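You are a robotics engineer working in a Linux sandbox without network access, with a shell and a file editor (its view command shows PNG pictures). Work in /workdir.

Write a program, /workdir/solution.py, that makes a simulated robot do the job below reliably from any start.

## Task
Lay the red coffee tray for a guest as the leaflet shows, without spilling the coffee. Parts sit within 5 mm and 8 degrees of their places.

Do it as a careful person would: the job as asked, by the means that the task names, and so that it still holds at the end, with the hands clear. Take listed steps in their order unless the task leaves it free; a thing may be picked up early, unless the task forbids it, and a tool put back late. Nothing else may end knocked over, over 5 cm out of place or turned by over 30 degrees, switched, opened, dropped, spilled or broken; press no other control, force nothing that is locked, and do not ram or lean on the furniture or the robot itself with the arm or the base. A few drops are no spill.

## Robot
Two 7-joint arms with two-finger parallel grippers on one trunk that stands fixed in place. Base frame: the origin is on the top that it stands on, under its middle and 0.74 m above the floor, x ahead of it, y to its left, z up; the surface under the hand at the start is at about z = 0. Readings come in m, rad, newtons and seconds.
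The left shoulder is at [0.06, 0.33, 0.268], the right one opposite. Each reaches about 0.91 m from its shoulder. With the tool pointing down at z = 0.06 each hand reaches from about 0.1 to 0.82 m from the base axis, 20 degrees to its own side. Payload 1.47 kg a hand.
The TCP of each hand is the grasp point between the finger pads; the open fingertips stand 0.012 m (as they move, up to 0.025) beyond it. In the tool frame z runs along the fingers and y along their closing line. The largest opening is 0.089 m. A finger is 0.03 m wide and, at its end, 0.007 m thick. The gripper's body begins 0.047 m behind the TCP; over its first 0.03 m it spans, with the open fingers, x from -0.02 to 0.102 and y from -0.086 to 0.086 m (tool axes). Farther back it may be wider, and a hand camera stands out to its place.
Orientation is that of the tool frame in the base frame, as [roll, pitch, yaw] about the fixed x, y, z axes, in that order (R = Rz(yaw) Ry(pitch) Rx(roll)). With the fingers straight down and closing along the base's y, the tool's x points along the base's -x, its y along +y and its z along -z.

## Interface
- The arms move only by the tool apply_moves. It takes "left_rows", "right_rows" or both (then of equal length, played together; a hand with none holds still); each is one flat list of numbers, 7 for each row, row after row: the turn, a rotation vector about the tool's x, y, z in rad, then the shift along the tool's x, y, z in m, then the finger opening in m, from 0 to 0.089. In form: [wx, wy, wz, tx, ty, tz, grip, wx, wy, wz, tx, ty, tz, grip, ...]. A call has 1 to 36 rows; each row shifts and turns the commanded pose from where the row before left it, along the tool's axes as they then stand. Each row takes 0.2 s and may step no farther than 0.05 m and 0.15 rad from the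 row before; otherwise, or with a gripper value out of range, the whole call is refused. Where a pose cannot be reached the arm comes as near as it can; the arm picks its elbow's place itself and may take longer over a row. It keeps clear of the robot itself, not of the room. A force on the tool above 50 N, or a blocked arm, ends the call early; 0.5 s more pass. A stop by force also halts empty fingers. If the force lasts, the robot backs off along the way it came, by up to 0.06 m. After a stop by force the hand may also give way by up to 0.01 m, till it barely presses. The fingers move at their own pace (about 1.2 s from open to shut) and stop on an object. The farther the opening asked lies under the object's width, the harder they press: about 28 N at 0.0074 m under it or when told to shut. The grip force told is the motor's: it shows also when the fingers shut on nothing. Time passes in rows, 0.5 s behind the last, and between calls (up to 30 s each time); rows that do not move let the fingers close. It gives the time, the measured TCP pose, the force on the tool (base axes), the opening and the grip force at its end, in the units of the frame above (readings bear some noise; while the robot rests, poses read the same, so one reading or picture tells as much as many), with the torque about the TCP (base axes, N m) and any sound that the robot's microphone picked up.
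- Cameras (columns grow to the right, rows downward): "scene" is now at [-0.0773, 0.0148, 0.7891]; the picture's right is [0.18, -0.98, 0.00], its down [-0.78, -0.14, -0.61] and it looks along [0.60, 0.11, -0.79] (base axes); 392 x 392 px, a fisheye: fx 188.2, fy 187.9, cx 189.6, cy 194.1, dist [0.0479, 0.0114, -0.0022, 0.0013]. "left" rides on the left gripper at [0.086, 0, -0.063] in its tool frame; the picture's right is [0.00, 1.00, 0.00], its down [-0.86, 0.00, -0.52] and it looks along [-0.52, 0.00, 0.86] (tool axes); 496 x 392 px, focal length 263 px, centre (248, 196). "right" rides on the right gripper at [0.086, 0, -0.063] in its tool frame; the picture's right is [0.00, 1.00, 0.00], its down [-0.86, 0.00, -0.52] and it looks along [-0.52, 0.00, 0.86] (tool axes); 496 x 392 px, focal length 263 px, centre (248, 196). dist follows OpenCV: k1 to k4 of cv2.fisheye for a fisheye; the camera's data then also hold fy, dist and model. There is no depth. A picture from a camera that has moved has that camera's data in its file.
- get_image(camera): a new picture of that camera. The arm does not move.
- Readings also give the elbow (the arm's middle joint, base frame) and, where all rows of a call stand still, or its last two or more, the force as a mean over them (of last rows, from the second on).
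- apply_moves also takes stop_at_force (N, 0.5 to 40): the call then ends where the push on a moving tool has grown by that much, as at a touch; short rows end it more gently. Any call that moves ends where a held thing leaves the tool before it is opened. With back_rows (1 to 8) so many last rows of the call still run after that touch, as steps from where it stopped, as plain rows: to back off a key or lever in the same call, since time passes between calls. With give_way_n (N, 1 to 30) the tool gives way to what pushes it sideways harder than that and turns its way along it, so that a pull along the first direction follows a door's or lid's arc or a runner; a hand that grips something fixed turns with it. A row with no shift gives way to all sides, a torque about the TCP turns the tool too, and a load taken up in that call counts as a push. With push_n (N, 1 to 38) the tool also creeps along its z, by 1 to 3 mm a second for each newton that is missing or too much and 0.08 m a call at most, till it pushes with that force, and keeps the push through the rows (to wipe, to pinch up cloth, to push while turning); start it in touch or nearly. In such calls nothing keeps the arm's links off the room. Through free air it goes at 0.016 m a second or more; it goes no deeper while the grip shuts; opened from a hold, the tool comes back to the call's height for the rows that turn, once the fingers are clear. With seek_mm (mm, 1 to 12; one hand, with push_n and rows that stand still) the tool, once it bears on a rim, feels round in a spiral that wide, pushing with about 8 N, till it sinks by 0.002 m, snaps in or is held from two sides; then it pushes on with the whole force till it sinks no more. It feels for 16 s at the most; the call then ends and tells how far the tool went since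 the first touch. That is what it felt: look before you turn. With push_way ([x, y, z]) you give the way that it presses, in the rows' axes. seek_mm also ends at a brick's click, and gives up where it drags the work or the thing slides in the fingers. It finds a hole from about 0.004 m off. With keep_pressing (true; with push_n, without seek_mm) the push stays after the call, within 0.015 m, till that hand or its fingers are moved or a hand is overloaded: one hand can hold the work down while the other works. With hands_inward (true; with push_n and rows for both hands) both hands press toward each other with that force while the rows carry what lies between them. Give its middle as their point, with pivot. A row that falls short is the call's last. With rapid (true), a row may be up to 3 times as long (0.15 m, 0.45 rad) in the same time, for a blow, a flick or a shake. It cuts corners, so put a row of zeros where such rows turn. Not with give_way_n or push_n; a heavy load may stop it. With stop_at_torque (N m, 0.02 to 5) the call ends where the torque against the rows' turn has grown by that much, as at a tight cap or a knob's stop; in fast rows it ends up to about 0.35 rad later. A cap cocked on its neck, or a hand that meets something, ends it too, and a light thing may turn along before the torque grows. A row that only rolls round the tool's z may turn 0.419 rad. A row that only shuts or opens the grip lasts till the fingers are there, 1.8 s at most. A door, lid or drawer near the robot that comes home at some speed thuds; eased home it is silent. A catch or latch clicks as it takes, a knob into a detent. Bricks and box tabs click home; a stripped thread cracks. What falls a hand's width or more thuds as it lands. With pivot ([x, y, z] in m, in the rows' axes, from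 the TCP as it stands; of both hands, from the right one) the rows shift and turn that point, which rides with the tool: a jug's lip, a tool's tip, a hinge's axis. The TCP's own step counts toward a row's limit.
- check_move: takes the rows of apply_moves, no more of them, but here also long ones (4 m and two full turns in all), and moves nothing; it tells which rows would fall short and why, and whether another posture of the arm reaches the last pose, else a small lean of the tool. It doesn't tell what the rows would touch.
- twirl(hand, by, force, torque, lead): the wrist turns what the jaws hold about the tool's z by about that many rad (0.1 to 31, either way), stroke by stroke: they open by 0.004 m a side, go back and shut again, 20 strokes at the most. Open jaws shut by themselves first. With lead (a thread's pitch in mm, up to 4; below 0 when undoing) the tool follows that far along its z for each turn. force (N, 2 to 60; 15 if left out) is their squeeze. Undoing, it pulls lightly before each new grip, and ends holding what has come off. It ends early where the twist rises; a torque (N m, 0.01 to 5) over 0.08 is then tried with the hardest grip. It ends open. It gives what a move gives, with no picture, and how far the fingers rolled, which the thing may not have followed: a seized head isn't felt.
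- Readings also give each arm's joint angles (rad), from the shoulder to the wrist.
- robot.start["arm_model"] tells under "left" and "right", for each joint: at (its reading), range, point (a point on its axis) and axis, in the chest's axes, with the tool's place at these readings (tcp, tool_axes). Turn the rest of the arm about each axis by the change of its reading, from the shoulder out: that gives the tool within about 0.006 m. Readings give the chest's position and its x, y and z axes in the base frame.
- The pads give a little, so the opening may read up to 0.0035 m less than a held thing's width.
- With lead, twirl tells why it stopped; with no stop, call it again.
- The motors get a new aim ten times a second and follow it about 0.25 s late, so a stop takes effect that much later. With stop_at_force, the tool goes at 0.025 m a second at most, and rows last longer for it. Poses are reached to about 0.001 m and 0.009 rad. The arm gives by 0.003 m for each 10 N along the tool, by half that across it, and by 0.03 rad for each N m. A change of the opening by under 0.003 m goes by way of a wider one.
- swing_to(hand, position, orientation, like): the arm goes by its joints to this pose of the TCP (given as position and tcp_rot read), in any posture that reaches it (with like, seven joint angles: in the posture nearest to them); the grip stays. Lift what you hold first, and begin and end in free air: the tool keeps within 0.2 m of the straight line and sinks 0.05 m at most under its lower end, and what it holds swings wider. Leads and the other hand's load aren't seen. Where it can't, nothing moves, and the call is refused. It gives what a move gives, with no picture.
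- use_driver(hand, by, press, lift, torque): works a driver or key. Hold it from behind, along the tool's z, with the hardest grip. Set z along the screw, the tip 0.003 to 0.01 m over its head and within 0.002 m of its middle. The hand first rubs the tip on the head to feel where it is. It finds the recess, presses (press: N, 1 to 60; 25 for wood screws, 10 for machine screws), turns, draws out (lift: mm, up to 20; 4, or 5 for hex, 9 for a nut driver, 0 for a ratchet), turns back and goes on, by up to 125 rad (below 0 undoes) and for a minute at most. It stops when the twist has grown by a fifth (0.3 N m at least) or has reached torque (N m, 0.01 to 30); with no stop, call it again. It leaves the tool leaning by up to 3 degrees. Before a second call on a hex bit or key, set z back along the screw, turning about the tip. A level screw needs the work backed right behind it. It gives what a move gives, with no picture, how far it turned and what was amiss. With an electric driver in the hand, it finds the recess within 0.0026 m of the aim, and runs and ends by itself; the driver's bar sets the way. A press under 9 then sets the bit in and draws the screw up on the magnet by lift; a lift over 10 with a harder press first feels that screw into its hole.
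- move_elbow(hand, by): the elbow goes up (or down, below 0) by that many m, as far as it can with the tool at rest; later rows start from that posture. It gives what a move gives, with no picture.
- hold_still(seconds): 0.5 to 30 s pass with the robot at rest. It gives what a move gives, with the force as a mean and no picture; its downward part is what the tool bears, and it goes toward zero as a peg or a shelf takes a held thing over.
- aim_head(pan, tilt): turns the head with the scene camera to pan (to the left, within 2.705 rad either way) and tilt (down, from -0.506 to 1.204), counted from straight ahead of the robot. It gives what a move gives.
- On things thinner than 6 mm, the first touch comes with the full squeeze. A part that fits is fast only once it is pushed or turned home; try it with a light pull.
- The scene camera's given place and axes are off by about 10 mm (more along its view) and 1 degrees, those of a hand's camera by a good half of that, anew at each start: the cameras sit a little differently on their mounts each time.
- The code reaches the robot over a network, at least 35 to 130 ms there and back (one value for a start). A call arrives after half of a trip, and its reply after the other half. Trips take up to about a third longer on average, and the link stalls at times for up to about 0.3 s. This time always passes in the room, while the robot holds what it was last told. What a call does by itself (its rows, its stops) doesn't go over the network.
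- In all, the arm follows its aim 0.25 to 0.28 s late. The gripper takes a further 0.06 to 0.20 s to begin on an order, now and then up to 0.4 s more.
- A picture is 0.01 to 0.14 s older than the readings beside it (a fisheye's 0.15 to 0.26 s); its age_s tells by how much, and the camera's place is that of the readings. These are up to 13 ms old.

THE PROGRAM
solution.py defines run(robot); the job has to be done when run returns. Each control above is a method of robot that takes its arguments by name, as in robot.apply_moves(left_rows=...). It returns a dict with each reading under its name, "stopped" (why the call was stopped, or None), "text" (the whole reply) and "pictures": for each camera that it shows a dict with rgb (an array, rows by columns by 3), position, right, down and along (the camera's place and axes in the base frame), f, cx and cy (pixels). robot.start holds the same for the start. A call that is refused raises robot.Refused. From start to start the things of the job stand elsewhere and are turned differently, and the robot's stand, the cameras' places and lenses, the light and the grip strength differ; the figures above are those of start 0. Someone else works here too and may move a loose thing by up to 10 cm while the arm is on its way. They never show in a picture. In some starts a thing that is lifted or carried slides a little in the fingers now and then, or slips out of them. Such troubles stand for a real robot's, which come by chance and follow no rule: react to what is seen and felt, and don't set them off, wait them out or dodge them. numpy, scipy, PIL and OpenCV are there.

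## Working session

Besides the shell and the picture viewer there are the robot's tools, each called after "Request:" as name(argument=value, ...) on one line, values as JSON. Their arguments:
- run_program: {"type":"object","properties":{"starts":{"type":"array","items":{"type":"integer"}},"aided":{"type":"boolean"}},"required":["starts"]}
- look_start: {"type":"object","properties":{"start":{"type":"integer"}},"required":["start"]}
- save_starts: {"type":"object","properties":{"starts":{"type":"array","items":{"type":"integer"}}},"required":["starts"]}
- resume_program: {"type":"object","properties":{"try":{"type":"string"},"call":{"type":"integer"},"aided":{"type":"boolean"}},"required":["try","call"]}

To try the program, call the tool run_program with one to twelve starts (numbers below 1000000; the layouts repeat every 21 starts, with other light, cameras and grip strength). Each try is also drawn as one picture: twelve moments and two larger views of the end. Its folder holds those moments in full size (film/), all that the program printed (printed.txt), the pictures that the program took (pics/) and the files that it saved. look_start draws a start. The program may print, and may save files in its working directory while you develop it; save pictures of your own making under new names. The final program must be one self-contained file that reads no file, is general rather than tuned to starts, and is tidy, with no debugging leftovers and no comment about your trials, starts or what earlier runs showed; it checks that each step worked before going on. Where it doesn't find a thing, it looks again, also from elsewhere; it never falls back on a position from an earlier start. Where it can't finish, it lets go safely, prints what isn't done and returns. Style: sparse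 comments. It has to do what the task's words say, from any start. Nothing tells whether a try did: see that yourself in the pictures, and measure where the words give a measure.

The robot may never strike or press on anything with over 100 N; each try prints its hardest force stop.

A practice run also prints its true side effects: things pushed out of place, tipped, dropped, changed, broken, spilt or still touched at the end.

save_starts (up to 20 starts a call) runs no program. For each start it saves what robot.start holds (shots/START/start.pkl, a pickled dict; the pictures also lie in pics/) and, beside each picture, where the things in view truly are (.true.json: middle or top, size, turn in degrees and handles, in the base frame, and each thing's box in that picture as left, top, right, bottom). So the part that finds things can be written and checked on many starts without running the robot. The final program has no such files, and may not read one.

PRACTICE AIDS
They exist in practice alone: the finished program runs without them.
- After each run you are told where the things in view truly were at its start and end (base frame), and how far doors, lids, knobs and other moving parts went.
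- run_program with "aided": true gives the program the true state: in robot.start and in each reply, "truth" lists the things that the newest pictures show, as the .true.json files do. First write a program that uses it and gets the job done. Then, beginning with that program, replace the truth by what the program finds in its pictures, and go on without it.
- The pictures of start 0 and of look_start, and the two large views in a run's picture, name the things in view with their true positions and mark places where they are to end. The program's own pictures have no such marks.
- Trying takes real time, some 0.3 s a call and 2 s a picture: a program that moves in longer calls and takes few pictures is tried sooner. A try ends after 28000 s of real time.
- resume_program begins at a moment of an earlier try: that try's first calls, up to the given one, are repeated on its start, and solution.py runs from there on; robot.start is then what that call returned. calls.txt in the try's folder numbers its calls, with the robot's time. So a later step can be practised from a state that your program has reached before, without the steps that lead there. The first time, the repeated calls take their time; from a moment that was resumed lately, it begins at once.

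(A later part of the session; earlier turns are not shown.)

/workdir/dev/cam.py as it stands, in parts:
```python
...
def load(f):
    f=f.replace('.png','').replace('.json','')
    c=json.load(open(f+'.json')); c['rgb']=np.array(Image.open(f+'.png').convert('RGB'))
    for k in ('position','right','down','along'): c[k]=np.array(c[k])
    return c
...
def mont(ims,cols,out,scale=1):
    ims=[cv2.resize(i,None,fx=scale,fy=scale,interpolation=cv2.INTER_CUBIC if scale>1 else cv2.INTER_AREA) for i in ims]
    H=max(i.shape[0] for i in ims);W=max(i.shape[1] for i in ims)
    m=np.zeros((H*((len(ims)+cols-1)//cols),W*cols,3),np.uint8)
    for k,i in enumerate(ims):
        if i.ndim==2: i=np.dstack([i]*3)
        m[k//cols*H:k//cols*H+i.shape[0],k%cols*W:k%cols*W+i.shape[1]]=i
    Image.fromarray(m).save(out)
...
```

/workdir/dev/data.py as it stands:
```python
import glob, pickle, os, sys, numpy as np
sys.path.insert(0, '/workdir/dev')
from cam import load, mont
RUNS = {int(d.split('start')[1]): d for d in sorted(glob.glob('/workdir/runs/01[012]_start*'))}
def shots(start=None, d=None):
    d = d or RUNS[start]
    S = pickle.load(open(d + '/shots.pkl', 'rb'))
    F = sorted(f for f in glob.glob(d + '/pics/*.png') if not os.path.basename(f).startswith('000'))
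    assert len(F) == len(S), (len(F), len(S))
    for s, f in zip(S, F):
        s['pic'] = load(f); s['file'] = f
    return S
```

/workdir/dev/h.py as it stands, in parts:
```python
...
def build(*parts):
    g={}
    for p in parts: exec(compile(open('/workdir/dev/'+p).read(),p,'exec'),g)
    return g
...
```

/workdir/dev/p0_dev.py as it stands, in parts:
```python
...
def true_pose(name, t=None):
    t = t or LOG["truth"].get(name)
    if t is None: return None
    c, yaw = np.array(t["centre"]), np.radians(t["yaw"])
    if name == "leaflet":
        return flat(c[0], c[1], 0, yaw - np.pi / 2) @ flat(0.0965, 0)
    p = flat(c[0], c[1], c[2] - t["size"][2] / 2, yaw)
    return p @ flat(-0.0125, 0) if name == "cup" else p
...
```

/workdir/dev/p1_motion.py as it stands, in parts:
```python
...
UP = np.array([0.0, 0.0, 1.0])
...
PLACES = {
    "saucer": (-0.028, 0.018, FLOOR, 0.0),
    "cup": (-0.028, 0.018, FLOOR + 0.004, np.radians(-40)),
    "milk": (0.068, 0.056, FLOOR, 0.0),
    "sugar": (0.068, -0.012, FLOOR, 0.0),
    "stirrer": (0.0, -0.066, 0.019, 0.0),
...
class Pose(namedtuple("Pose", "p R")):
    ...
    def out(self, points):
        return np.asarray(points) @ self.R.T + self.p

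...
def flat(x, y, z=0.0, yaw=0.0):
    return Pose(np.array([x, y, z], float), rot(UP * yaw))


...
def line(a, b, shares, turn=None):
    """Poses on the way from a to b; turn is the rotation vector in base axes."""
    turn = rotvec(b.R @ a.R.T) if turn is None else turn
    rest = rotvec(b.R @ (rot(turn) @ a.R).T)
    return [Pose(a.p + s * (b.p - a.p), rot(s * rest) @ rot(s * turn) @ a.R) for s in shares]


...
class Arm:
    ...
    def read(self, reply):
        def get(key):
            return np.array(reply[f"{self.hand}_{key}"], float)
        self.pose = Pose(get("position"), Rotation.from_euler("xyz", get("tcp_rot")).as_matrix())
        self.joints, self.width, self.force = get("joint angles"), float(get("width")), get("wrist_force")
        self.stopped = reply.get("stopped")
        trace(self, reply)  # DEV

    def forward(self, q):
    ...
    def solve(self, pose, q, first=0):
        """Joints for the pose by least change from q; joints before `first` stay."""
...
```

View /tmp/a.png

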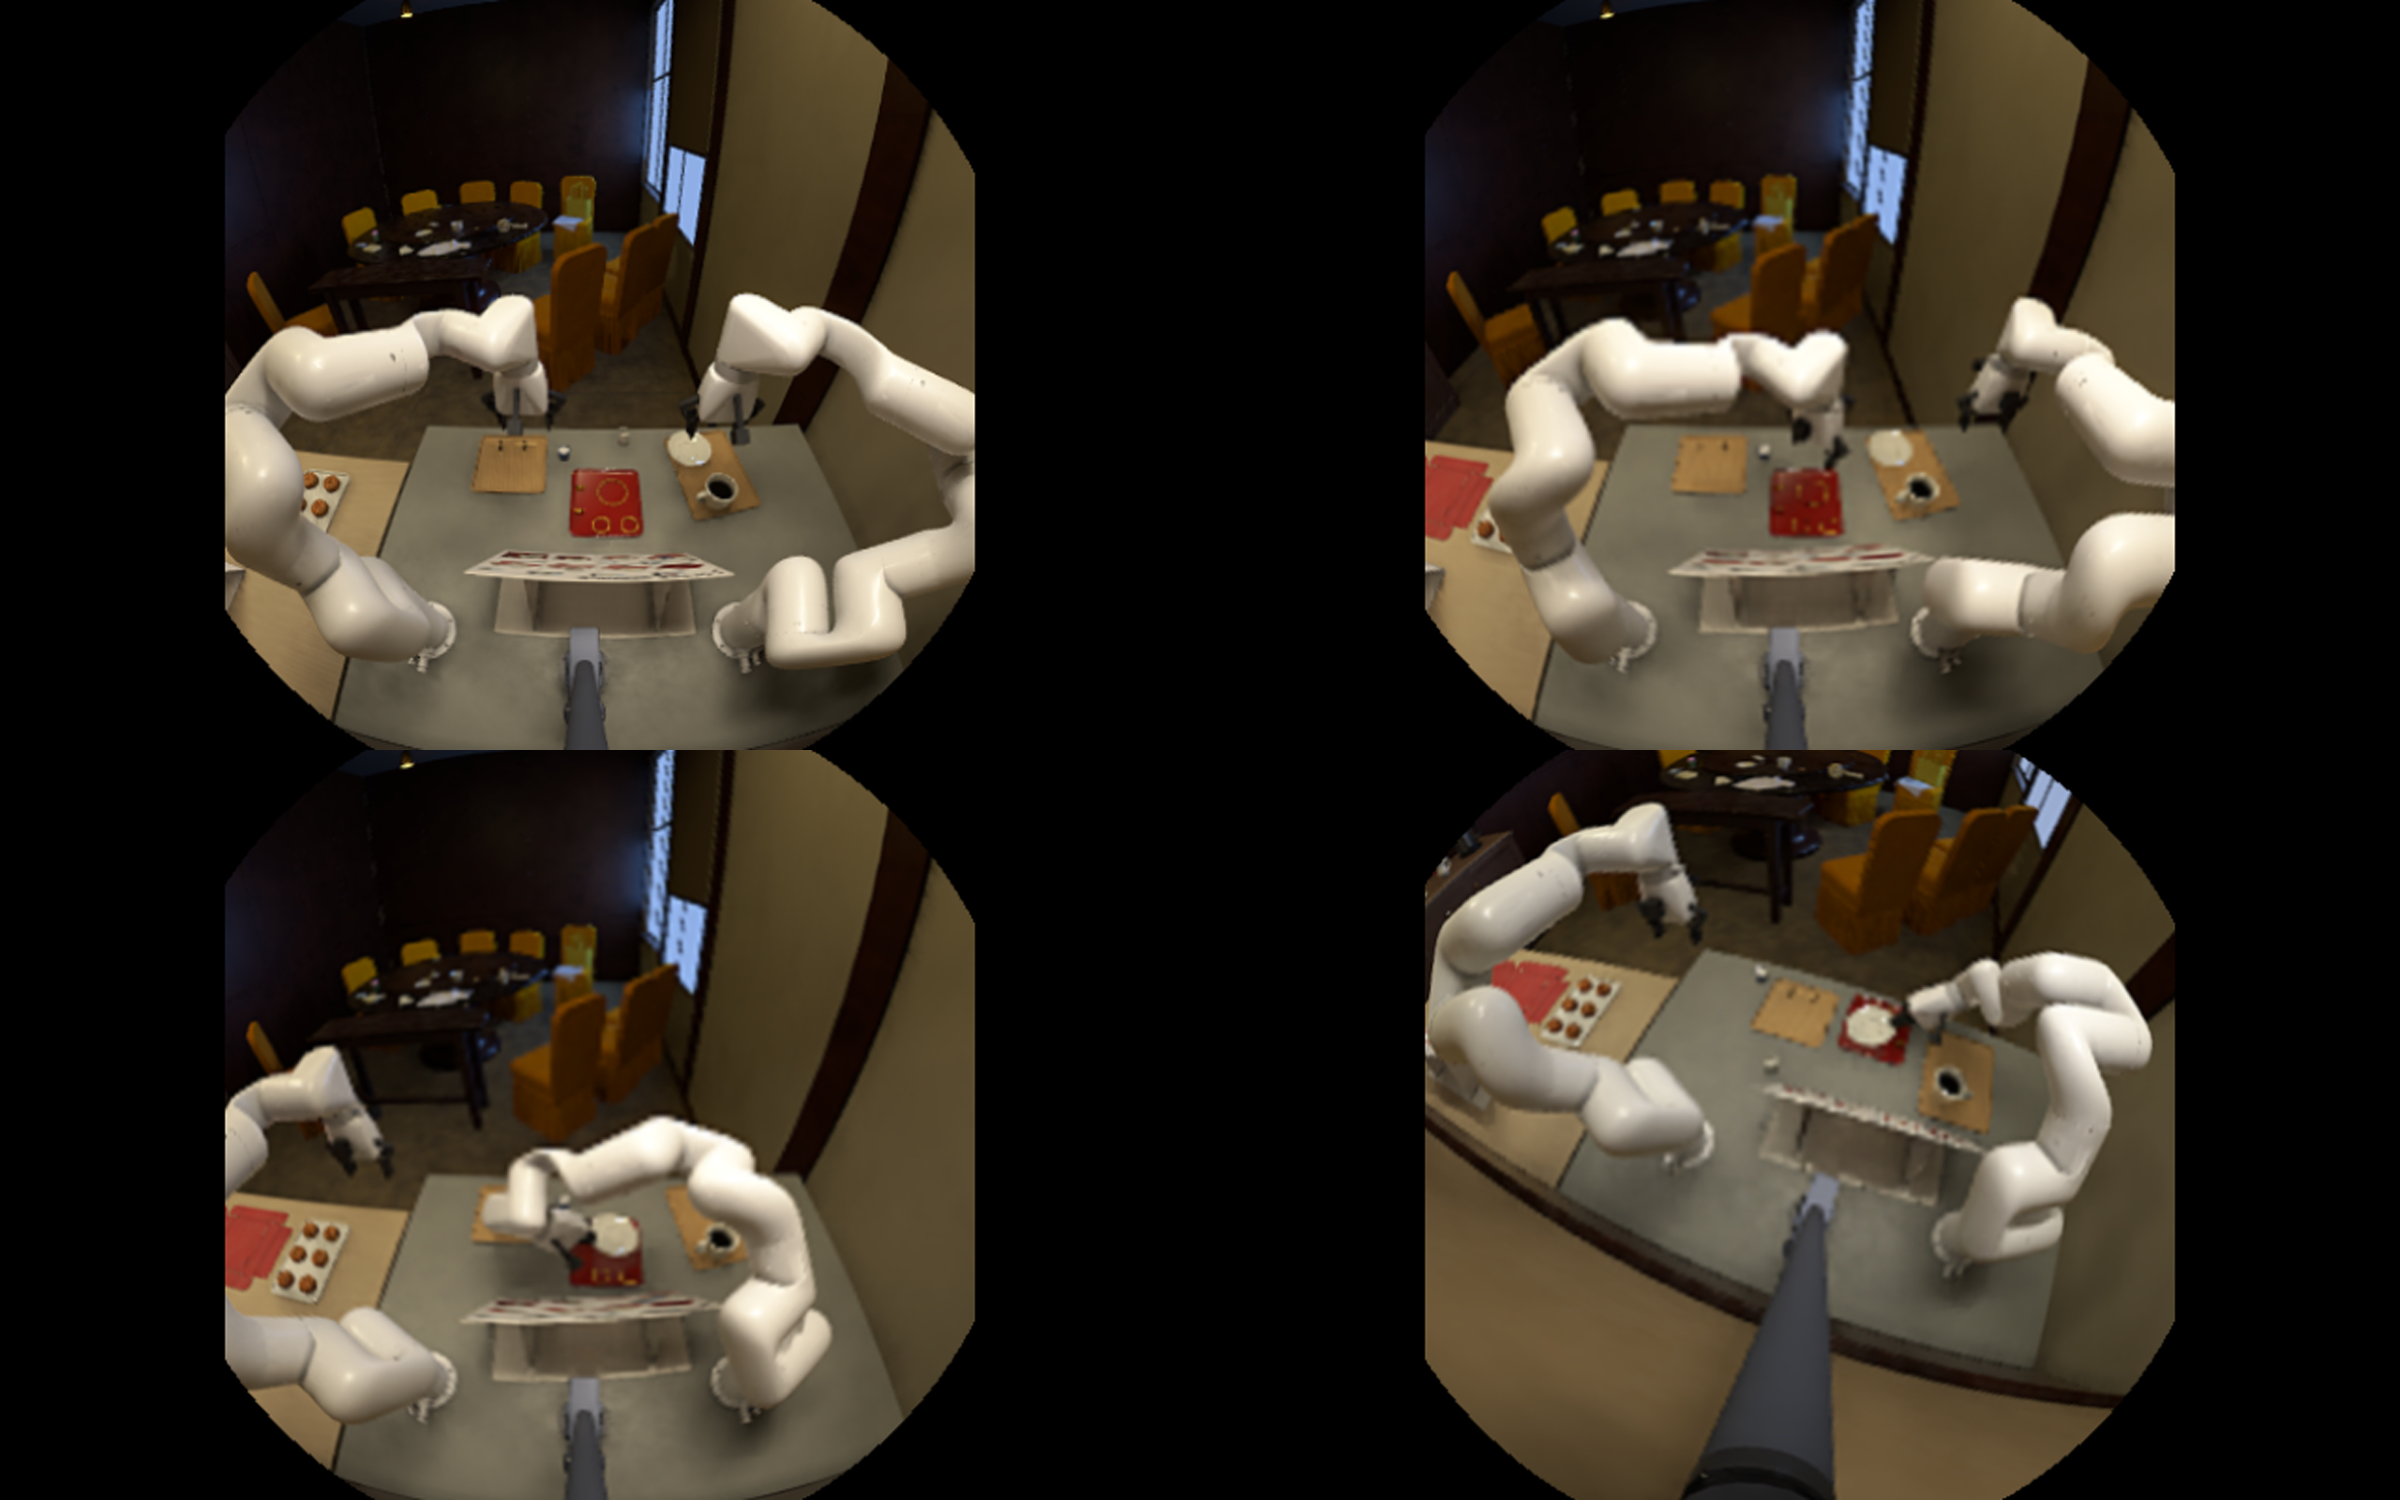

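```bash
cd /workdir; ls shots; cat > /tmp/m3.py <<'E'
import sys,pickle,re,json,glob; sys.path.insert(0,'/workdir/dev')
from h import *
g=build('p1_motion.py','p0_dev.py'); globals().update(g)
for st in range(20):
    s=pickle.load(open(f'/workdir/shots/{st}/start.pkl','rb'))
    T=json.load(open(glob.glob(f'/workdir/shots/{st}/pics/*scene*.true.json')[0]))
    T=T if isinstance(T,list) else T['things']
    t=[x for x in T if 'leaflet' in x['name']][0]
    lf=true_pose('leaflet',t)
    c=lf.out([[-0.153,0.21,0.265],[-0.153,-0.21,0.265]])
    d=c-[[0.06,0.33,0.268],[0.06,-0.33,0.268]]
    print(st,lf.p[:2].round(3),round(np.degrees(lf.yaw)),'dist',np.linalg.norm(d,axis=1).round(3),'q1 pointing at it',(-np.arctan2(d[:,0],abs(d[:,1]))).round(2),'L',np.round(s['left_joint angles'][:3],2),'R',np.round(s['right_joint angles'][:3],2),s['arm_model']['right']['point'][0],s['chest position'])
E
python3 /tmp/m3.py
```

```text
0
1
10
11
12
13
14
15
16
17
18
19
2
3
4
5
6
7
8
9
0 [0.286 0.016] 3 dist [0.129 0.154] q1 pointing at it [-0.51 -0.58] L [ 0.63 -0.46 -0.28] R [ 1.45 -0.34 -0.88] [0.06, -0.33, 0.0] [0.0001, 0.0001, 0.268]
1 [0.274 0.045] 0 dist [0.097 0.176] q1 pointing at it [-0.69 -0.36] L [0.48 0.04 0.11] R [-1.06 -0.36  0.77] [0.06, -0.33, 0.0] [0.0001, -0.0001, 0.268]
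2 [0.254 0.007] 0 dist [0.12  0.133] q1 pointing at it [-0.34 -0.31] L [ 1.   -0.44 -0.36] R [ 0.41  0.53 -0.56] [0.06, -0.33, 0.0] [-0.0001, -0.0, 0.268]
3 [ 0.265 -0.031] 1 dist [0.162 0.103] q1 pointing at it [-0.31 -0.58] L [ 0.78 -0.29 -0.13] R [ 1.3  -0.55 -1.02] [0.06, -0.33, 0.0] [-0.0001, 0.0002, 0.2681]
4 [0.269 0.036] -4 dist [0.102 0.173] q1 pointing at it [-0.77 -0.25] L [ 0.66 -0.35 -0.28] R [ 0.93 -0.17 -0.43] [0.06, -0.33, 0.0] [0.0001, 0.0, 0.2679]
5 [ 0.284 -0.032] 2 dist [0.17  0.115] q1 pointing at it [-0.39 -0.76] L [ 0.65 -0.41 -0.28] R [ 1.01 -0.18 -0.5 ] [0.06, -0.33, 0.0] [-0.0002, 0.0, 0.2678]
6 [0.268 0.046] -3 dist [0.094 0.18 ] q1 pointing at it [-0.79 -0.25] L [ 0.68 -0.29 -0.26] R [ 1.1  -0.45 -0.43] [0.06, -0.33, 0.0] [0.0001, -0.0001, 0.2682]
7 [0.283 0.035] 3 dist [0.111 0.168] q1 pointing at it [-0.57 -0.51] L [ 0.64 -0.41 -0.3 ] R [ 0.72 -0.13 -0.23] [0.06, -0.33, 0.0] [-0.0, -0.0, 0.268]
8 [ 0.275 -0.033] -2 dist [0.164 0.107] q1 pointing at it [-0.44 -0.54] L [ 0.69 -0.28 -0.26] R [ 1.44 -0.4  -0.9 ] [0.06, -0.33, 0.0] [0.0, -0.0001, 0.2679]
9 [0.287 0.013] -4 dist [0.132 0.156] q1 pointing at it [-0.75 -0.39] L [ 1.06 -0.38 -0.39] R [ 1.33 -0.69 -0.78] [0.06, -0.33, 0.0] [-0.0, -0.0001, 0.2682]
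10 [ 0.298 -0.042] -2 dist [0.183 0.114] q1 pointing at it [-0.53 -0.76] L [0.38 0.02 0.12] R [-0.26 -0.09  0.04] [0.06, -0.33, 0.0] [-0.0001, 0.0, 0.268]
11 [ 0.273 -0.014] -5 dist [0.145 0.127] q1 pointing at it [-0.58 -0.34] L [ 0.49 -0.08  0.03] R [ 1.3  -0.72 -0.75] [0.06, -0.33, 0.0] [0.0, 0.0001, 0.2681]
12 [0.276 0.063] 0 dist [0.085 0.194] q1 pointing at it [-0.84 -0.33] L [ 1.   -0.36 -0.34] R [-0.69  0.7   1.02] [0.06, -0.33, 0.0] [-0.0, -0.0002, 0.2681]
13 [ 0.289 -0.013] 2 dist [0.154 0.132] q1 pointing at it [-0.46 -0.69] L [0.47 0.06 0.13] R [ 1.51 -0.83 -0.91] [0.06, -0.33, 0.0] [-0.0001, -0.0002, 0.2679]
14 [ 0.263 -0.027] -1 dist [0.154 0.107] q1 pointing at it [-0.36 -0.45] L [ 0.71 -0.13 -0.2 ] R [ 1.28 -0.76 -0.76] [0.06, -0.33, 0.0] [-0.0, 0.0002, 0.268]
15 [0.279 0.017] -5 dist [0.124 0.158] q1 pointing at it [-0.75 -0.31] L [ 0.7  -0.19 -0.22] R [ 1.35 -0.63 -0.78] [0.06, -0.33, 0.0] [-0.0002, -0.0, 0.2681]
16 [0.269 0.028] 4 dist [0.112 0.155] q1 pointing at it [-0.39 -0.48] L [ 0.53 -0.11 -0.02] R [ 1.81 -0.66 -1.48] [0.06, -0.33, 0.0] [0.0002, -0.0, 0.2682]
17 [0.273 0.003] 4 dist [0.136 0.135] q1 pointing at it [-0.34 -0.59] L [ 1.29 -0.42 -0.94] R [ 0.86 -0.29 -0.2 ] [0.06, -0.33, 0.0] [-0.0, -0.0002, 0.2682]
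18 [ 0.281 -0.042] -1 dist [0.175 0.104] q1 pointing at it [-0.43 -0.67] L [ 0.47 -0.09  0.04] R [ 1.42 -0.48 -0.88] [0.06, -0.33, 0.0] [-0.0, 0.0001, 0.2679]
19 [ 0.263 -0.05 ] 3 dist [0.183 0.088] q1 pointing at it [-0.22 -0.78] L [ 0.62 -0.49 -0.29] R [ 1.45 -0.35 -0.9 ] [0.06, -0.33, 0.0] [-0.0, -0.0002, 0.268]
```

Request:
save_starts(starts=[2100,2101,2102,2103,2105,2114])

```text
shots/2100: start.pkl, pics/000_scene.true.json, pics/000_right.true.json, pics/000_left.true.json
shots/2101: start.pkl, pics/000_scene.true.json, pics/000_right.true.json, pics/000_left.true.json
shots/2102: start.pkl, pics/000_scene.true.json, pics/000_right.true.json, pics/000_left.true.json
shots/2103: start.pkl, pics/000_scene.true.json, pics/000_right.true.json, pics/000_left.true.json
shots/2105: start.pkl, pics/000_scene.true.json, pics/000_right.true.json, pics/000_left.true.json
shots/2114: start.pkl, pics/000_scene.true.json, pics/000_right.true.json, pics/000_left.true.json
```

```bash
cd /workdir; sed -i 's/for st in range(20)/for st in (2100,2101,2102,2103,2105,2114)/' /tmp/m3.py; python3 /tmp/m3.py; for s in 012_start10 011_start2 012_start12; do echo $s; cut -c1-200 runs/$s/log.txt | head -7 | grep -v picture; tail -1 runs/$s/printed.txt; done
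```

```text
2100 [0.286 0.016] 3 dist [0.129 0.154] q1 pointing at it [-0.51 -0.58] L [ 1.33 -0.44 -1.01] R [ 1.42 -0.49 -0.86] [0.06, -0.33, 0.0] [-0.0002, 0.0, 0.2681]
2101 [0.274 0.045] 0 dist [0.097 0.176] q1 pointing at it [-0.69 -0.36] L [ 0.57 -0.14  0.14] R [ 1.3  -0.71 -0.74] [0.06, -0.33, 0.0] [0.0001, -0.0002, 0.2681]
2102 [0.254 0.007] 0 dist [0.12  0.133] q1 pointing at it [-0.34 -0.31] L [ 0.99 -0.48 -0.36] R [ 0.41  0.53 -0.56] [0.06, -0.33, 0.0] [0.0001, 0.0, 0.2681]
2103 [ 0.265 -0.031] 1 dist [0.162 0.103] q1 pointing at it [-0.31 -0.58] L [0.22 0.07 0.3 ] R [ 1.41 -0.6  -1.28] [0.06, -0.33, 0.0] [0.0001, 0.0001, 0.2681]
2105 [ 0.284 -0.032] 2 dist [0.17  0.115] q1 pointing at it [-0.39 -0.76] L [ 0.62 -0.48 -0.3 ] R [ 1.46 -0.31 -0.88] [0.06, -0.33, 0.0] [-0.0002, -0.0, 0.2679]
2114 [ 0.263 -0.027] -1 dist [0.154 0.107] q1 pointing at it [-0.36 -0.45] L [ 0.71 -0.14  0.01] R [ 1.3  -0.75 -0.77] [0.06, -0.33, 0.0] [0.0001, 0.0002, 0.2681]
012_start10
   2.1 l swing<travel<run                       p[0.4003 0.3288 0.2703] e[-83.3 230.1   4.6] q[ 0.5  -0.52 -0.41  2.36 -0.21  1.27 -2.59] F[ 0.  -0.5  0. ] w0.0888 g0.0  
   4.2 l swing<travel<run                       p[0.4201 0.1208 0.2699] e[  20.1 -209.2   -0.1] q[ 0.53 -0.2  -0.01  2.14 -0.    1.21 -2.51] F[-0.6 -0.4  0.4] w0.0888 g0.0  
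   8.7 r swing<travel<park                      p[ 0.3998 -0.4198  0.2998] e[-102.4    6.3   -9.8] q[-0.24 -0.44 -0.01  2.25 -0.    1.32 -0.26] F[ 1.  -0.4  0.4] w0.0888 g0.1  
  15.8 l swing<travel<run                       p[ 0.4491 -0.1214  0.2075] e[  29.1 -241.4  -62.5] q[ 0.89  0.45 -0.04  1.5   0.02  1.19  2.48] F[-0.6  0.   0.3] w0.0888 g0.0  
leaflet moved [0. 0. 0.]
011_start2
   2.1 l swing<travel<run                       p[0.4006 0.3295 0.2702] e[ 34.9 189.8 -42.6] q[ 0.5  -0.52 -0.42  2.36 -0.21  1.26 -2.59] F[0.1 0.6 0.1] w0.0887 g0.0  
   3.4 l swing<travel<run                       p[0.4199 0.1172 0.2694] e[  19.9 -212.8   -0.6] q[ 0.54 -0.19 -0.    2.13 -0.01  1.21 -2.5 ] F[-0.6 -1.   0.2] w0.0887 g0.1  
   7.8 r swing<travel<park                      p[ 0.4001 -0.4196  0.2999] e[-265.   -89.4   83.9] q[-0.26 -0.43 -0.    2.25  0.    1.32 -0.26] F[ 0.3 -0.2  0.8] w0.0888 g0.2  
  14.9 l swing<travel<run                       p[0.5271 0.0803 0.2067] e[107.1 -39.7 -63.3] q[ 0.5   0.22 -0.01  1.83  0.    1.09  2.48] F[-0.2  0.5  0.6] w0.0887 g0.0  
leaflet moved [0.    0.001 0.   ]
012_start12
   1.4 l swing<travel<run                       p[0.3993 0.3305 0.2703] e[ 24.8 215.4 -42.2] q[ 0.5  -0.52 -0.41  2.36 -0.21  1.27 -2.59] F[-0.5 -1.3  0.1] w0.0886 g0.0  
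   3.5 l swing<travel<run                       p[0.4204 0.1206 0.27  ] e[  20.4 -209.4    0. ] q[ 0.53 -0.2  -0.01  2.13  0.    1.21 -2.52] F[ 0.2  0.8 -1.1] w0.0886 g0.0  
   7.3 r swing<travel<park                      p[ 0.3995 -0.4196  0.2999] e[-265.8  -89.6   83.8] q[-0.26 -0.44  0.    2.25  0.    1.32 -0.26] F[ 0.7 -0.1 -0.4] w0.0889 g0.1  
  13.7 l swing<travel<run                       p[ 0.443  -0.0027  0.2072] e[  23.  -122.7  -62.8] q[ 0.72  0.14 -0.    1.93  0.    1.07  2.49] F[1.4 0.2 0.1] w0.0886 g0.0  
leaflet moved [0. 0. 0.]
```

```bash
cd /workdir; cat > /tmp/m4.py <<'E'
import sys,pickle,re,json,glob,types; sys.path.insert(0,'/workdir/dev')
from h import *
g=build('p1_motion.py','p0_dev.py'); globals().update(g)
s=pickle.load(open(f'/workdir/shots/0/start.pkl','rb')); robot=types.SimpleNamespace(start=s)
A={h[0]:Arm(robot,h) for h in ('left','right')}
def q_of(l): return np.array(re.search(r' q\[(.*?)\]',l).group(1).split(),float)
E=[]
for st,d in data.RUNS.items():
    L=open(d+'/log.txt').read().split('\n')
    for i,l in enumerate(L):
        if l.startswith('plan'): name=l.split()[1]; turn=float(re.search(r'\[(.*?)\]',l).group(1).split()[4])
        if 'held1' in l: j=i-1
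        if 'held2' in l:
            arm=A[L[j].split()[1]]; q0=q_of(L[j]); q1=q_of(L[i-1]); 
            if any('stopped' in x for x in L[j:i]): continue
            a=arm.forward(q0)[2]; b=arm.forward(q1)[2]; q=q0
            for p in line(a,b,np.linspace(0,1,16),UP*turn):
                q=arm.solve(p,q)
                if q is None: break
            if q is None: print(st,name,'none'); continue
            E.append(abs(q-q1).max())
            if abs(q-q1).max()>0.08: print(st,name,arm.hand,q0,q1,(q-q1).round(2))
print(np.sort(E).round(2))
E
python3 /tmp/m4.py
```

```text
[0.   0.   0.   0.   0.   0.   0.   0.   0.   0.   0.   0.   0.   0.   0.   0.   0.   0.   0.01 0.01 0.01 0.01 0.01 0.01 0.01 0.01 0.01 0.01 0.01 0.01 0.01 0.01 0.01 0.01 0.01 0.01 0.01 0.01 0.01
 0.01 0.01 0.01 0.01 0.01 0.01 0.01 0.01 0.01 0.01 0.01 0.01 0.01 0.01 0.02 0.02 0.02 0.02 0.02 0.02 0.02 0.02 0.02 0.02 0.02 0.02 0.02 0.02 0.02 0.02 0.02 0.02 0.02 0.02 0.02 0.03 0.03 0.03 0.03
 0.03 0.03 0.03 0.03 0.03 0.03 0.03 0.03 0.04 0.04 0.04 0.04 0.04 0.05 0.06 0.06]
```

```bash
cd /workdir; cat > /tmp/m5.py <<'E'
import sys,pickle,re; sys.path.insert(0,'/workdir/dev')
from h import *
g=build('p1_motion.py','p0_dev.py'); globals().update(g)
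for st,d in sorted(data.RUNS.items()):
    S=pickle.load(open(d+'/shots.pkl','rb')); T={s['tag']:s for s in S}
    if 'saucer check' not in T: continue
    tp=lambda tag,n='saucer': true_pose(n,T[tag]['truth'][n])
    goal=tp('saucer check','tray')@flat(*PLACES['saucer'])
    L=open(d+'/log.txt').read().split('\n'); i=[k for k,l in enumerate(L) if 'saucer left' in l][0]
    P=lambda l: np.array(re.search(r' p\[(.*?)\]',l).group(1).split(),float)
    C=lambda l: np.array(re.search(r'\(\[(.*?)\]',l).group(1).split(','),float)
    k=[k for k in range(i) if 'feel<lay' in L[k]][-1]
    u=P(L[k])-goal.p; u[2]=0; u/=np.linalg.norm(u); B=np.array([u,np.cross(UP,u),UP])
    h0=T['saucer held0']; d0=h0['p']-tp('saucer near').p
    tl=lambda l: re.search(r'\(\[.*?\], .*?, (.*?)\)',l).group(1)
    c=goal.p+UP*0.01
    print(st,'grasp r',round(np.hypot(*d0[:2])*1000,1),'z',round(d0[2]*1000,1),'| tcp set',(B@(P(L[k-1])-goal.p)*1000).round(1),'down',(B@(P(L[k])-goal.p)*1000).round(1),'| saucer set',(B@(C(L[k-1])-c)*1000).round(0),tl(L[k-1]),'down',(B@(C(L[k])-c)*1000).round(0),tl(L[k]),'open',(B@(C(L[k+1])-c)*1000).round(0),tl(L[k+1]),'end',(B@(C(L[i-1])-c)*1000).round(0),tl(L[i-1]), re.search(r' F(\[.*?\])',L[k]).group(1))
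E
python3 /tmp/m5.py
```

```text
0 grasp r 70.8 z 29.7 | tcp set [71.8 -1.3 59.4] down [74.   0.  33.1] | saucer set [ 3.  1. 19.] 12 down [3. 2. 2.] 3 open [3. 2. 2.] 3 end [3. 2. 2.] 3 [ 1.8 -1.6  6. ]
1 grasp r 71.1 z 30.4 | tcp set [71.3 -0.1 60.2] down [73.4  0.  32.9] | saucer set [ 3. -1. 20.] 12 down [ 3. -1.  2.] 3 open [3. 0. 1.] 2 end [3. 0. 1.] 2 [0.5 3.  4.6]
2 grasp r 70.4 z 28.7 | tcp set [71.   1.6 57.8] down [73.1  0.  31.9] | saucer set [ 3.  0. 19.] 12 down [ 3. -1.  2.] 3 open [ 3. -1.  1.] 2 end [ 3. -1.  1.] 2 [-4.1 -0.1  5. ]
3 grasp r 70.0 z 29.6 | tcp set [70.4  0.2 59.2] down [70.  -0.  29.2] | saucer set [-163.   59.    1.] 2 down [-163.   59.    1.] 2 open [-163.   59.    1.] 2 end [-163.   59.    1.] 2 [0.4 0.3 0.4]
4 grasp r 70.3 z 29.4 | tcp set [69.8  0.8 59.4] down [71.4 -0.  32.4] | saucer set [ 1.  0. 20.] 12 down [ 0. -0.  1.] 2 open [ 0. -0.  0.] 0 end [ 0. -0.  0.] 0 [ 1.4 -0.6  3.9]
5 grasp r 70.3 z 30.0 | tcp set [70.  -0.9 60. ] down [72.9 -0.  32.4] | saucer set [ 2. -0. 19.] 12 down [2. 1. 2.] 3 open [3. 0. 0.] 0 end [3. 0. 0.] 0 [ 0.2 -2.7  4. ]
6 grasp r 70.4 z 30.4 | tcp set [71.1 -2.3 59.7] down [72.3  0.  33.1] | saucer set [ 3. -0. 20.] 12 down [1. 1. 2.] 3 open [2. 0. 0.] 0 end [2. 0. 0.] 0 [ 0.8 -2.4  4.9]
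7 grasp r 71.0 z 29.5 | tcp set [71.5 -2.5 59.8] down [71.8  0.  32.3] | saucer set [ 2. -1. 18.] 12 down [-0.  1.  1.] 2 open [-0.  1.  0.] 0 end [-0.  1.  0.] 0 [ 0.  -3.   3.5]
8 grasp r 70.9 z 30.2 | tcp set [71.1  0.9 60.7] down [72.3 -0.  31.8] | saucer set [-0.  0. 17.] 13 down [-2. -1.  1.] 1 open [-2. -1.  0.] 0 end [-2. -1.  0.] 0 [-3.2  2.1  2.4]
9 grasp r 71.5 z 28.4 | tcp set [71.6  0.3 58.4] down [73.7 -0.  34.7] | saucer set [ 2. -0. 17.] 12 down [ 2. -0.  2.] 4 open [ 2. -0.  2.] 2 end [ 2. -0.  2.] 2 [0.3 1.8 2.8]
10 grasp r 71.0 z 30.5 | tcp set [70.7 -1.2 60.5] down [72.8 -0.  32.7] | saucer set [ 1. -1. 18.] 13 down [ 0. -0.  1.] 2 open [ 0. -0.  0.] 0 end [ 0. -0.  0.] 0 [ 0.4 -3.   2.9]
11 grasp r 70.2 z 30.1 | tcp set [71.5  0.4 60.1] down [73.9 -0.  32.8] | saucer set [ 1.  2. 12.] 16 down [-2.  2.  1.] 2 open [-2.  2.  0.] 0 end [-2.  2.  0.] 0 [-2.3  5.7  5. ]
12 grasp r 70.9 z 29.1 | tcp set [70.8  1.1 58.5] down [72.5 -0.  30.7] | saucer set [ 3.  1. 18.] 12 down [ 1. -0.  1.] 1 open [1. 1. 0.] 0 end [1. 1. 0.] 0 [-1.9  1.6  3. ]
13 grasp r 71.0 z 30.0 | tcp set [71.2  0.3 61. ] down [73.4 -0.  32.8] | saucer set [ 3. -1. 20.] 13 down [ 2. -2.  2.] 3 open [ 2. -2.  0.] 0 end [ 2. -2.  0.] 0 [0.5 2.4 4.5]
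14 grasp r 69.7 z 31.0 | tcp set [69.8 -0.3 61.4] down [72.2  0.  33.5] | saucer set [ 2.  0. 21.] 12 down [2. 0. 2.] 4 open [2. 0. 1.] 2 end [2. 0. 1.] 2 [-0.4  1.5  4.5]
15 grasp r 71.2 z 28.5 | tcp set [70.9  0.9 58.7] down [73.  0. 30.] | saucer set [ 2. -1. 19.] 12 down [ 2. -1.  1.] 1 open [ 2. -1.  0.] 0 end [ 2. -1.  0.] 0 [-2.1  2.6  3.7]
16 grasp r 69.5 z 29.4 | tcp set [69.4 -0.4 59.1] down [71.9 -0.  33.4] | saucer set [ 2.  1. 20.] 12 down [2. 1. 2.] 4 open [2. 1. 2.] 3 end [2. 1. 2.] 3 [-2.   2.9  4.6]
17 grasp r 69.9 z 29.6 | tcp set [69.5  1.5 59. ] down [72.4  0.  33.4] | saucer set [ 2. -2. 18.] 13 down [ 2. -3.  2.] 3 open [ 2. -2.  1.] 2 end [ 2. -2.  1.] 2 [-2.5  1.3  5.5]
18 grasp r 70.7 z 31.1 | tcp set [71.6  1.8 60.7] down [72.3  0.  33.1] | saucer set [ 3. -0. 20.] 12 down [ 1. -2.  2.] 3 open [ 1. -2.  1.] 2 end [ 1. -2.  1.] 2 [-2.3  1.5  4.7]
19 grasp r 70.8 z 30.0 | tcp set [70.6  2.  59.9] down [72.4 -0.  32.4] | saucer set [ 2.  0. 19.] 13 down [ 1. -1.  1.] 2 open [ 1. -1.  1.] 2 end [ 1. -1.  1.] 2 [-3.4 -0.3  5.7]
```

```bash
cd /workdir; for s in 011_start3 011_start7 012_start13; do grep -n "left the tool" -B3 -A2 runs/$s/log.txt | sed 's/q\[[^]]*\]//' | cut -c1-330; echo; done; grep -n "milk" -A3 runs/012_start9/log.txt | sed 's/q\[[^]]*\]//' | cut -c1-200 | head -30
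```

```text
56-       picture 16 saucer held0
57-  80.5 r play<move<lay                          p[ 0.5401 -0.3092  0.0779] e[-0.7  0.  -0.4]  F[-0.4  0.  -1.5] w0.0044 g22.7 ([0.532, -0.378, 0.047], -168.0, 12) 
58-       picture 17 saucer held1
59:  83.5 r play<move<lay                          p[ 0.4625 -0.0957  0.079 ] e[ 19.6 -54.4   0.7]  F[-1.1  1.1  0.1] w0.0001 g19.2 ([0.512, -0.271, 0.016], -151.0, 2) stopped in row 12 (right hand): the held thing left the tool; the commanded pose is now the measured one
60-       picture 18 saucer held2
61-  85.8 r play<move<lay                          p[ 0.4442 -0.0431  0.064 ] e[ 1.3 -1.8 -0.6]  F[ 0.  -0.2 -0.2] w0.0001 g19.4 ([0.512, -0.271, 0.016], -151.0, 2) 

83- 114.5 l play<feel<lay                          p[ 0.3786 -0.208   0.0604] e[ 1.6 -0.2 -0.8]  F[-0.2 -0.2  0. ] w0.0886 g0.0 ([0.38, -0.197, 0.039], 79.0, 1) 
84- 116.5 l play<set_grip<lay                      p[ 0.3782 -0.2084  0.0604] e[ 1.2 -0.6 -0.8]  F[0.8 0.1 0.3] w0.0825 g27.4 ([0.381, -0.197, 0.039], 79.0, 0) 
85-       picture 23 cup held0
86: 119.2 l play<move<lay                          p[ 0.3764 -0.208   0.0957] e[-0.6 -0.2  0.7]  F[ 0.2 -0.1 -0.6] w0.009 g1.4 ([0.381, -0.198, 0.039], 77.0, 0) stopped in row 5 (left hand): the held thing left the tool; the commanded pose is now the measured one
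87-       picture 24 cup held1
88- 126.0 l play<move<lay                          p[0.5355 0.1355 0.0954] e[0.4 1.  0.4]  F[-0.2  0.   0.1] w0.0 g21.2 ([0.381, -0.198, 0.039], 78.0, 0) 

85-       picture 23 cup held0
86- 106.9 r play<move<lay                          p[ 0.3872 -0.4039  0.0946] e[-0.2  0.5 -0.4]  F[ 1.1 -0.3 -3.6] w0.0827 g21.8 ([0.386, -0.417, 0.074], -96.0, 0) 
87-       picture 24 cup held1
88: 110.2 r play<move<lay                          p[ 0.4448 -0.2515  0.0952] e[ -72.3 -202.4    0.2]  F[ 1.5 -0.7 -0.5] w0.0061 g1.5 ([0.406, -0.33, 0.039], -114.0, 0) stopped in row 14 (right hand): the held thing left the tool; the commanded pose is now the measured one
89-       picture 25 cup held2
90- 116.6 r play<move<lay                          p[ 0.5169 -0.0499  0.0753] e[-0.2 -0.8  0.7]  F[-0.4 -0.1 -1.1] w0.0 g17.9 ([0.406, -0.33, 0.039], -114.0, 0) 

96:plan milk left 48 [ 0.849  1.     0.723  0.039 -0.454  0.063] [ 0.5   0.69 -0.04  1.62  0.04  0.82  0.09]
97- 139.2 r swing<travel<park                      p[ 0.4    -0.4192  0.3001] e[ -58.1 -300.9  133.2]  F[ 0.3 -0.3 -0.3] w0.0887 g0.1 ([0.604, 0.058, 0.024], 120.0, 0) 
98- 141.2 l swing<travel<lay                       p[0.6043 0.0569 0.1597] e[ 204.3 -403.1 -140.3]  F[ 1.1 -0.1 -0.6] w0.0888 g0.1 ([0.604, 0.058, 0.024], 120.0, 0) 
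99- 142.2 l play<move<travel                       p[0.6047 0.0574 0.1269] e[ 0.7 -0.6 -0.5]  F[0.2 0.5 0.3] w0.0888 g0.0 ([0.604, 0.058, 0.024], 120.0, 0) 
100:       picture 28 milk hover
101- 143.4 l play<move<lay                          p[0.6043 0.0583 0.0853] e[0.3 0.3 0.9]  F[-0.2 -0.5  0.4] w0.0543 g0.0 ([0.555, 0.069, 0.024], 120.0, 0) 
102- 144.2 l play<set_grip<lay                      p[0.604  0.0584 0.085 ] e[0.  0.4 0.6]  F[0.6 0.5 0.2] w0.0543 g0.1 ([0.545, 0.071, 0.024], 120.0, 0) 
103:       picture 29 milk near
104- 147.2 l play<feel<lay                          p[0.6041 0.0581 0.0368] e[ 0.1  0.1 -0.6]  F[-0.2 -0.3 -0.1] w0.0543 g0.0 ([0.545, 0.071, 0.024], 120.0, 0) 
105- 148.9 l play<set_grip<lay                      p[0.604  0.0582 0.0369] e[ 0.   0.2 -0.5]  F[ 0.2  0.8 -0.2] w0.0 g17.0 ([0.545, 0.071, 0.024], 120.0, 0) 
106:       picture 30 milk held0
107- 150.4 l play<move<lay                          p[0.6041 0.0571 0.0633] e[ 0.1 -0.9 -0.1]  F[-0.5  0.7 -0.4] w0.0 g16.6 ([0.545, 0.071, 0.024], 120.0, 0) 
108:       picture 31 milk held1
109- 153.4 l play<move<lay                          p[ 0.4136 -0.0257  0.0641] e[0.1 0.2 0.7]  F[ 0.5  0.9 -0.1] w0.0 g17.2 ([0.545, 0.071, 0.024], 120.0, 0) 
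110:       picture 32 milk held2
111- 154.6 l play<move<lay                          p[ 0.4144 -0.0264  0.0516] e[ 0.9 -0.5 -0.3]  F[ 0.1  0.8 -0.2] w0.0 g16.3 ([0.545, 0.071, 0.024], 120.0, 0) 
112- 155.4 l play<settle<lay                        p[ 0.4135 -0.0259  0.0519] e[ 0.8 -0.4 -0.2]  F[-0.5  0.5 -0.5] w0.0 g16.5 ([0.545, 0.071, 0.024], 120.0, 0) 
113- 158.8 l play<feel<lay                          p[ 0.4122 -0.0253  0.0335] e[-0.5  0.2 -0.6]  F[-0.6  0.5 -0.4] w0.0 g16.5 ([0.545, 0.071, 0.024], 120.0, 0) 
--
116:       picture 33 milk left
117- 164.1 l play<move<lay                          p[ 0.4118 -0.0255  0.1407] e[-0.9  0.  -0.4]  F[ 0.3 -0.2 -0.6] w0.0882 g0.1 ([0.545, 0.071, 0.024], 120.0, 0) 
118:       picture 34 milk check
119-plan sugar left 612 [ 0.973  1.     0.829  0.046 -0.628  0.096] [ 0.5   0.54 -0.28  1.92  0.22  0.71 -0.79]
120- 165.4 l play<move<travel                       p[ 0.4123 -0.0256  0.1598] e[-0.4 -0.1 -0.2]  F[-0.6 -0.4 -0.1] w0.0882 g0.0 ([0.591, 0.202, 0.017], -130.0, 0) 
121- 167.8 l swing<travel<lay                       p[0.5907 0.2008 0.1598] e[178.  226.3  -0.2]  F[ 0.5 -0.1  1.4] w0.0882 g0.0 ([0.591, 0.202, 0.017], -130.0, 0) 
```

```bash
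cd /workdir; python3 - <<'E'
import sys; sys.path.insert(0,'/workdir/dev')
import data, cam
ims=[]
for st in (4,14):
    S=data.shots(st)
    for k in ('near','held2'):
        ims+=[s['pic']['rgb'] for s in S if s['tag'].endswith(k)]
cam.mont(ims,5,'/tmp/a.png',0.7)
E
```

```text
(no output)
```

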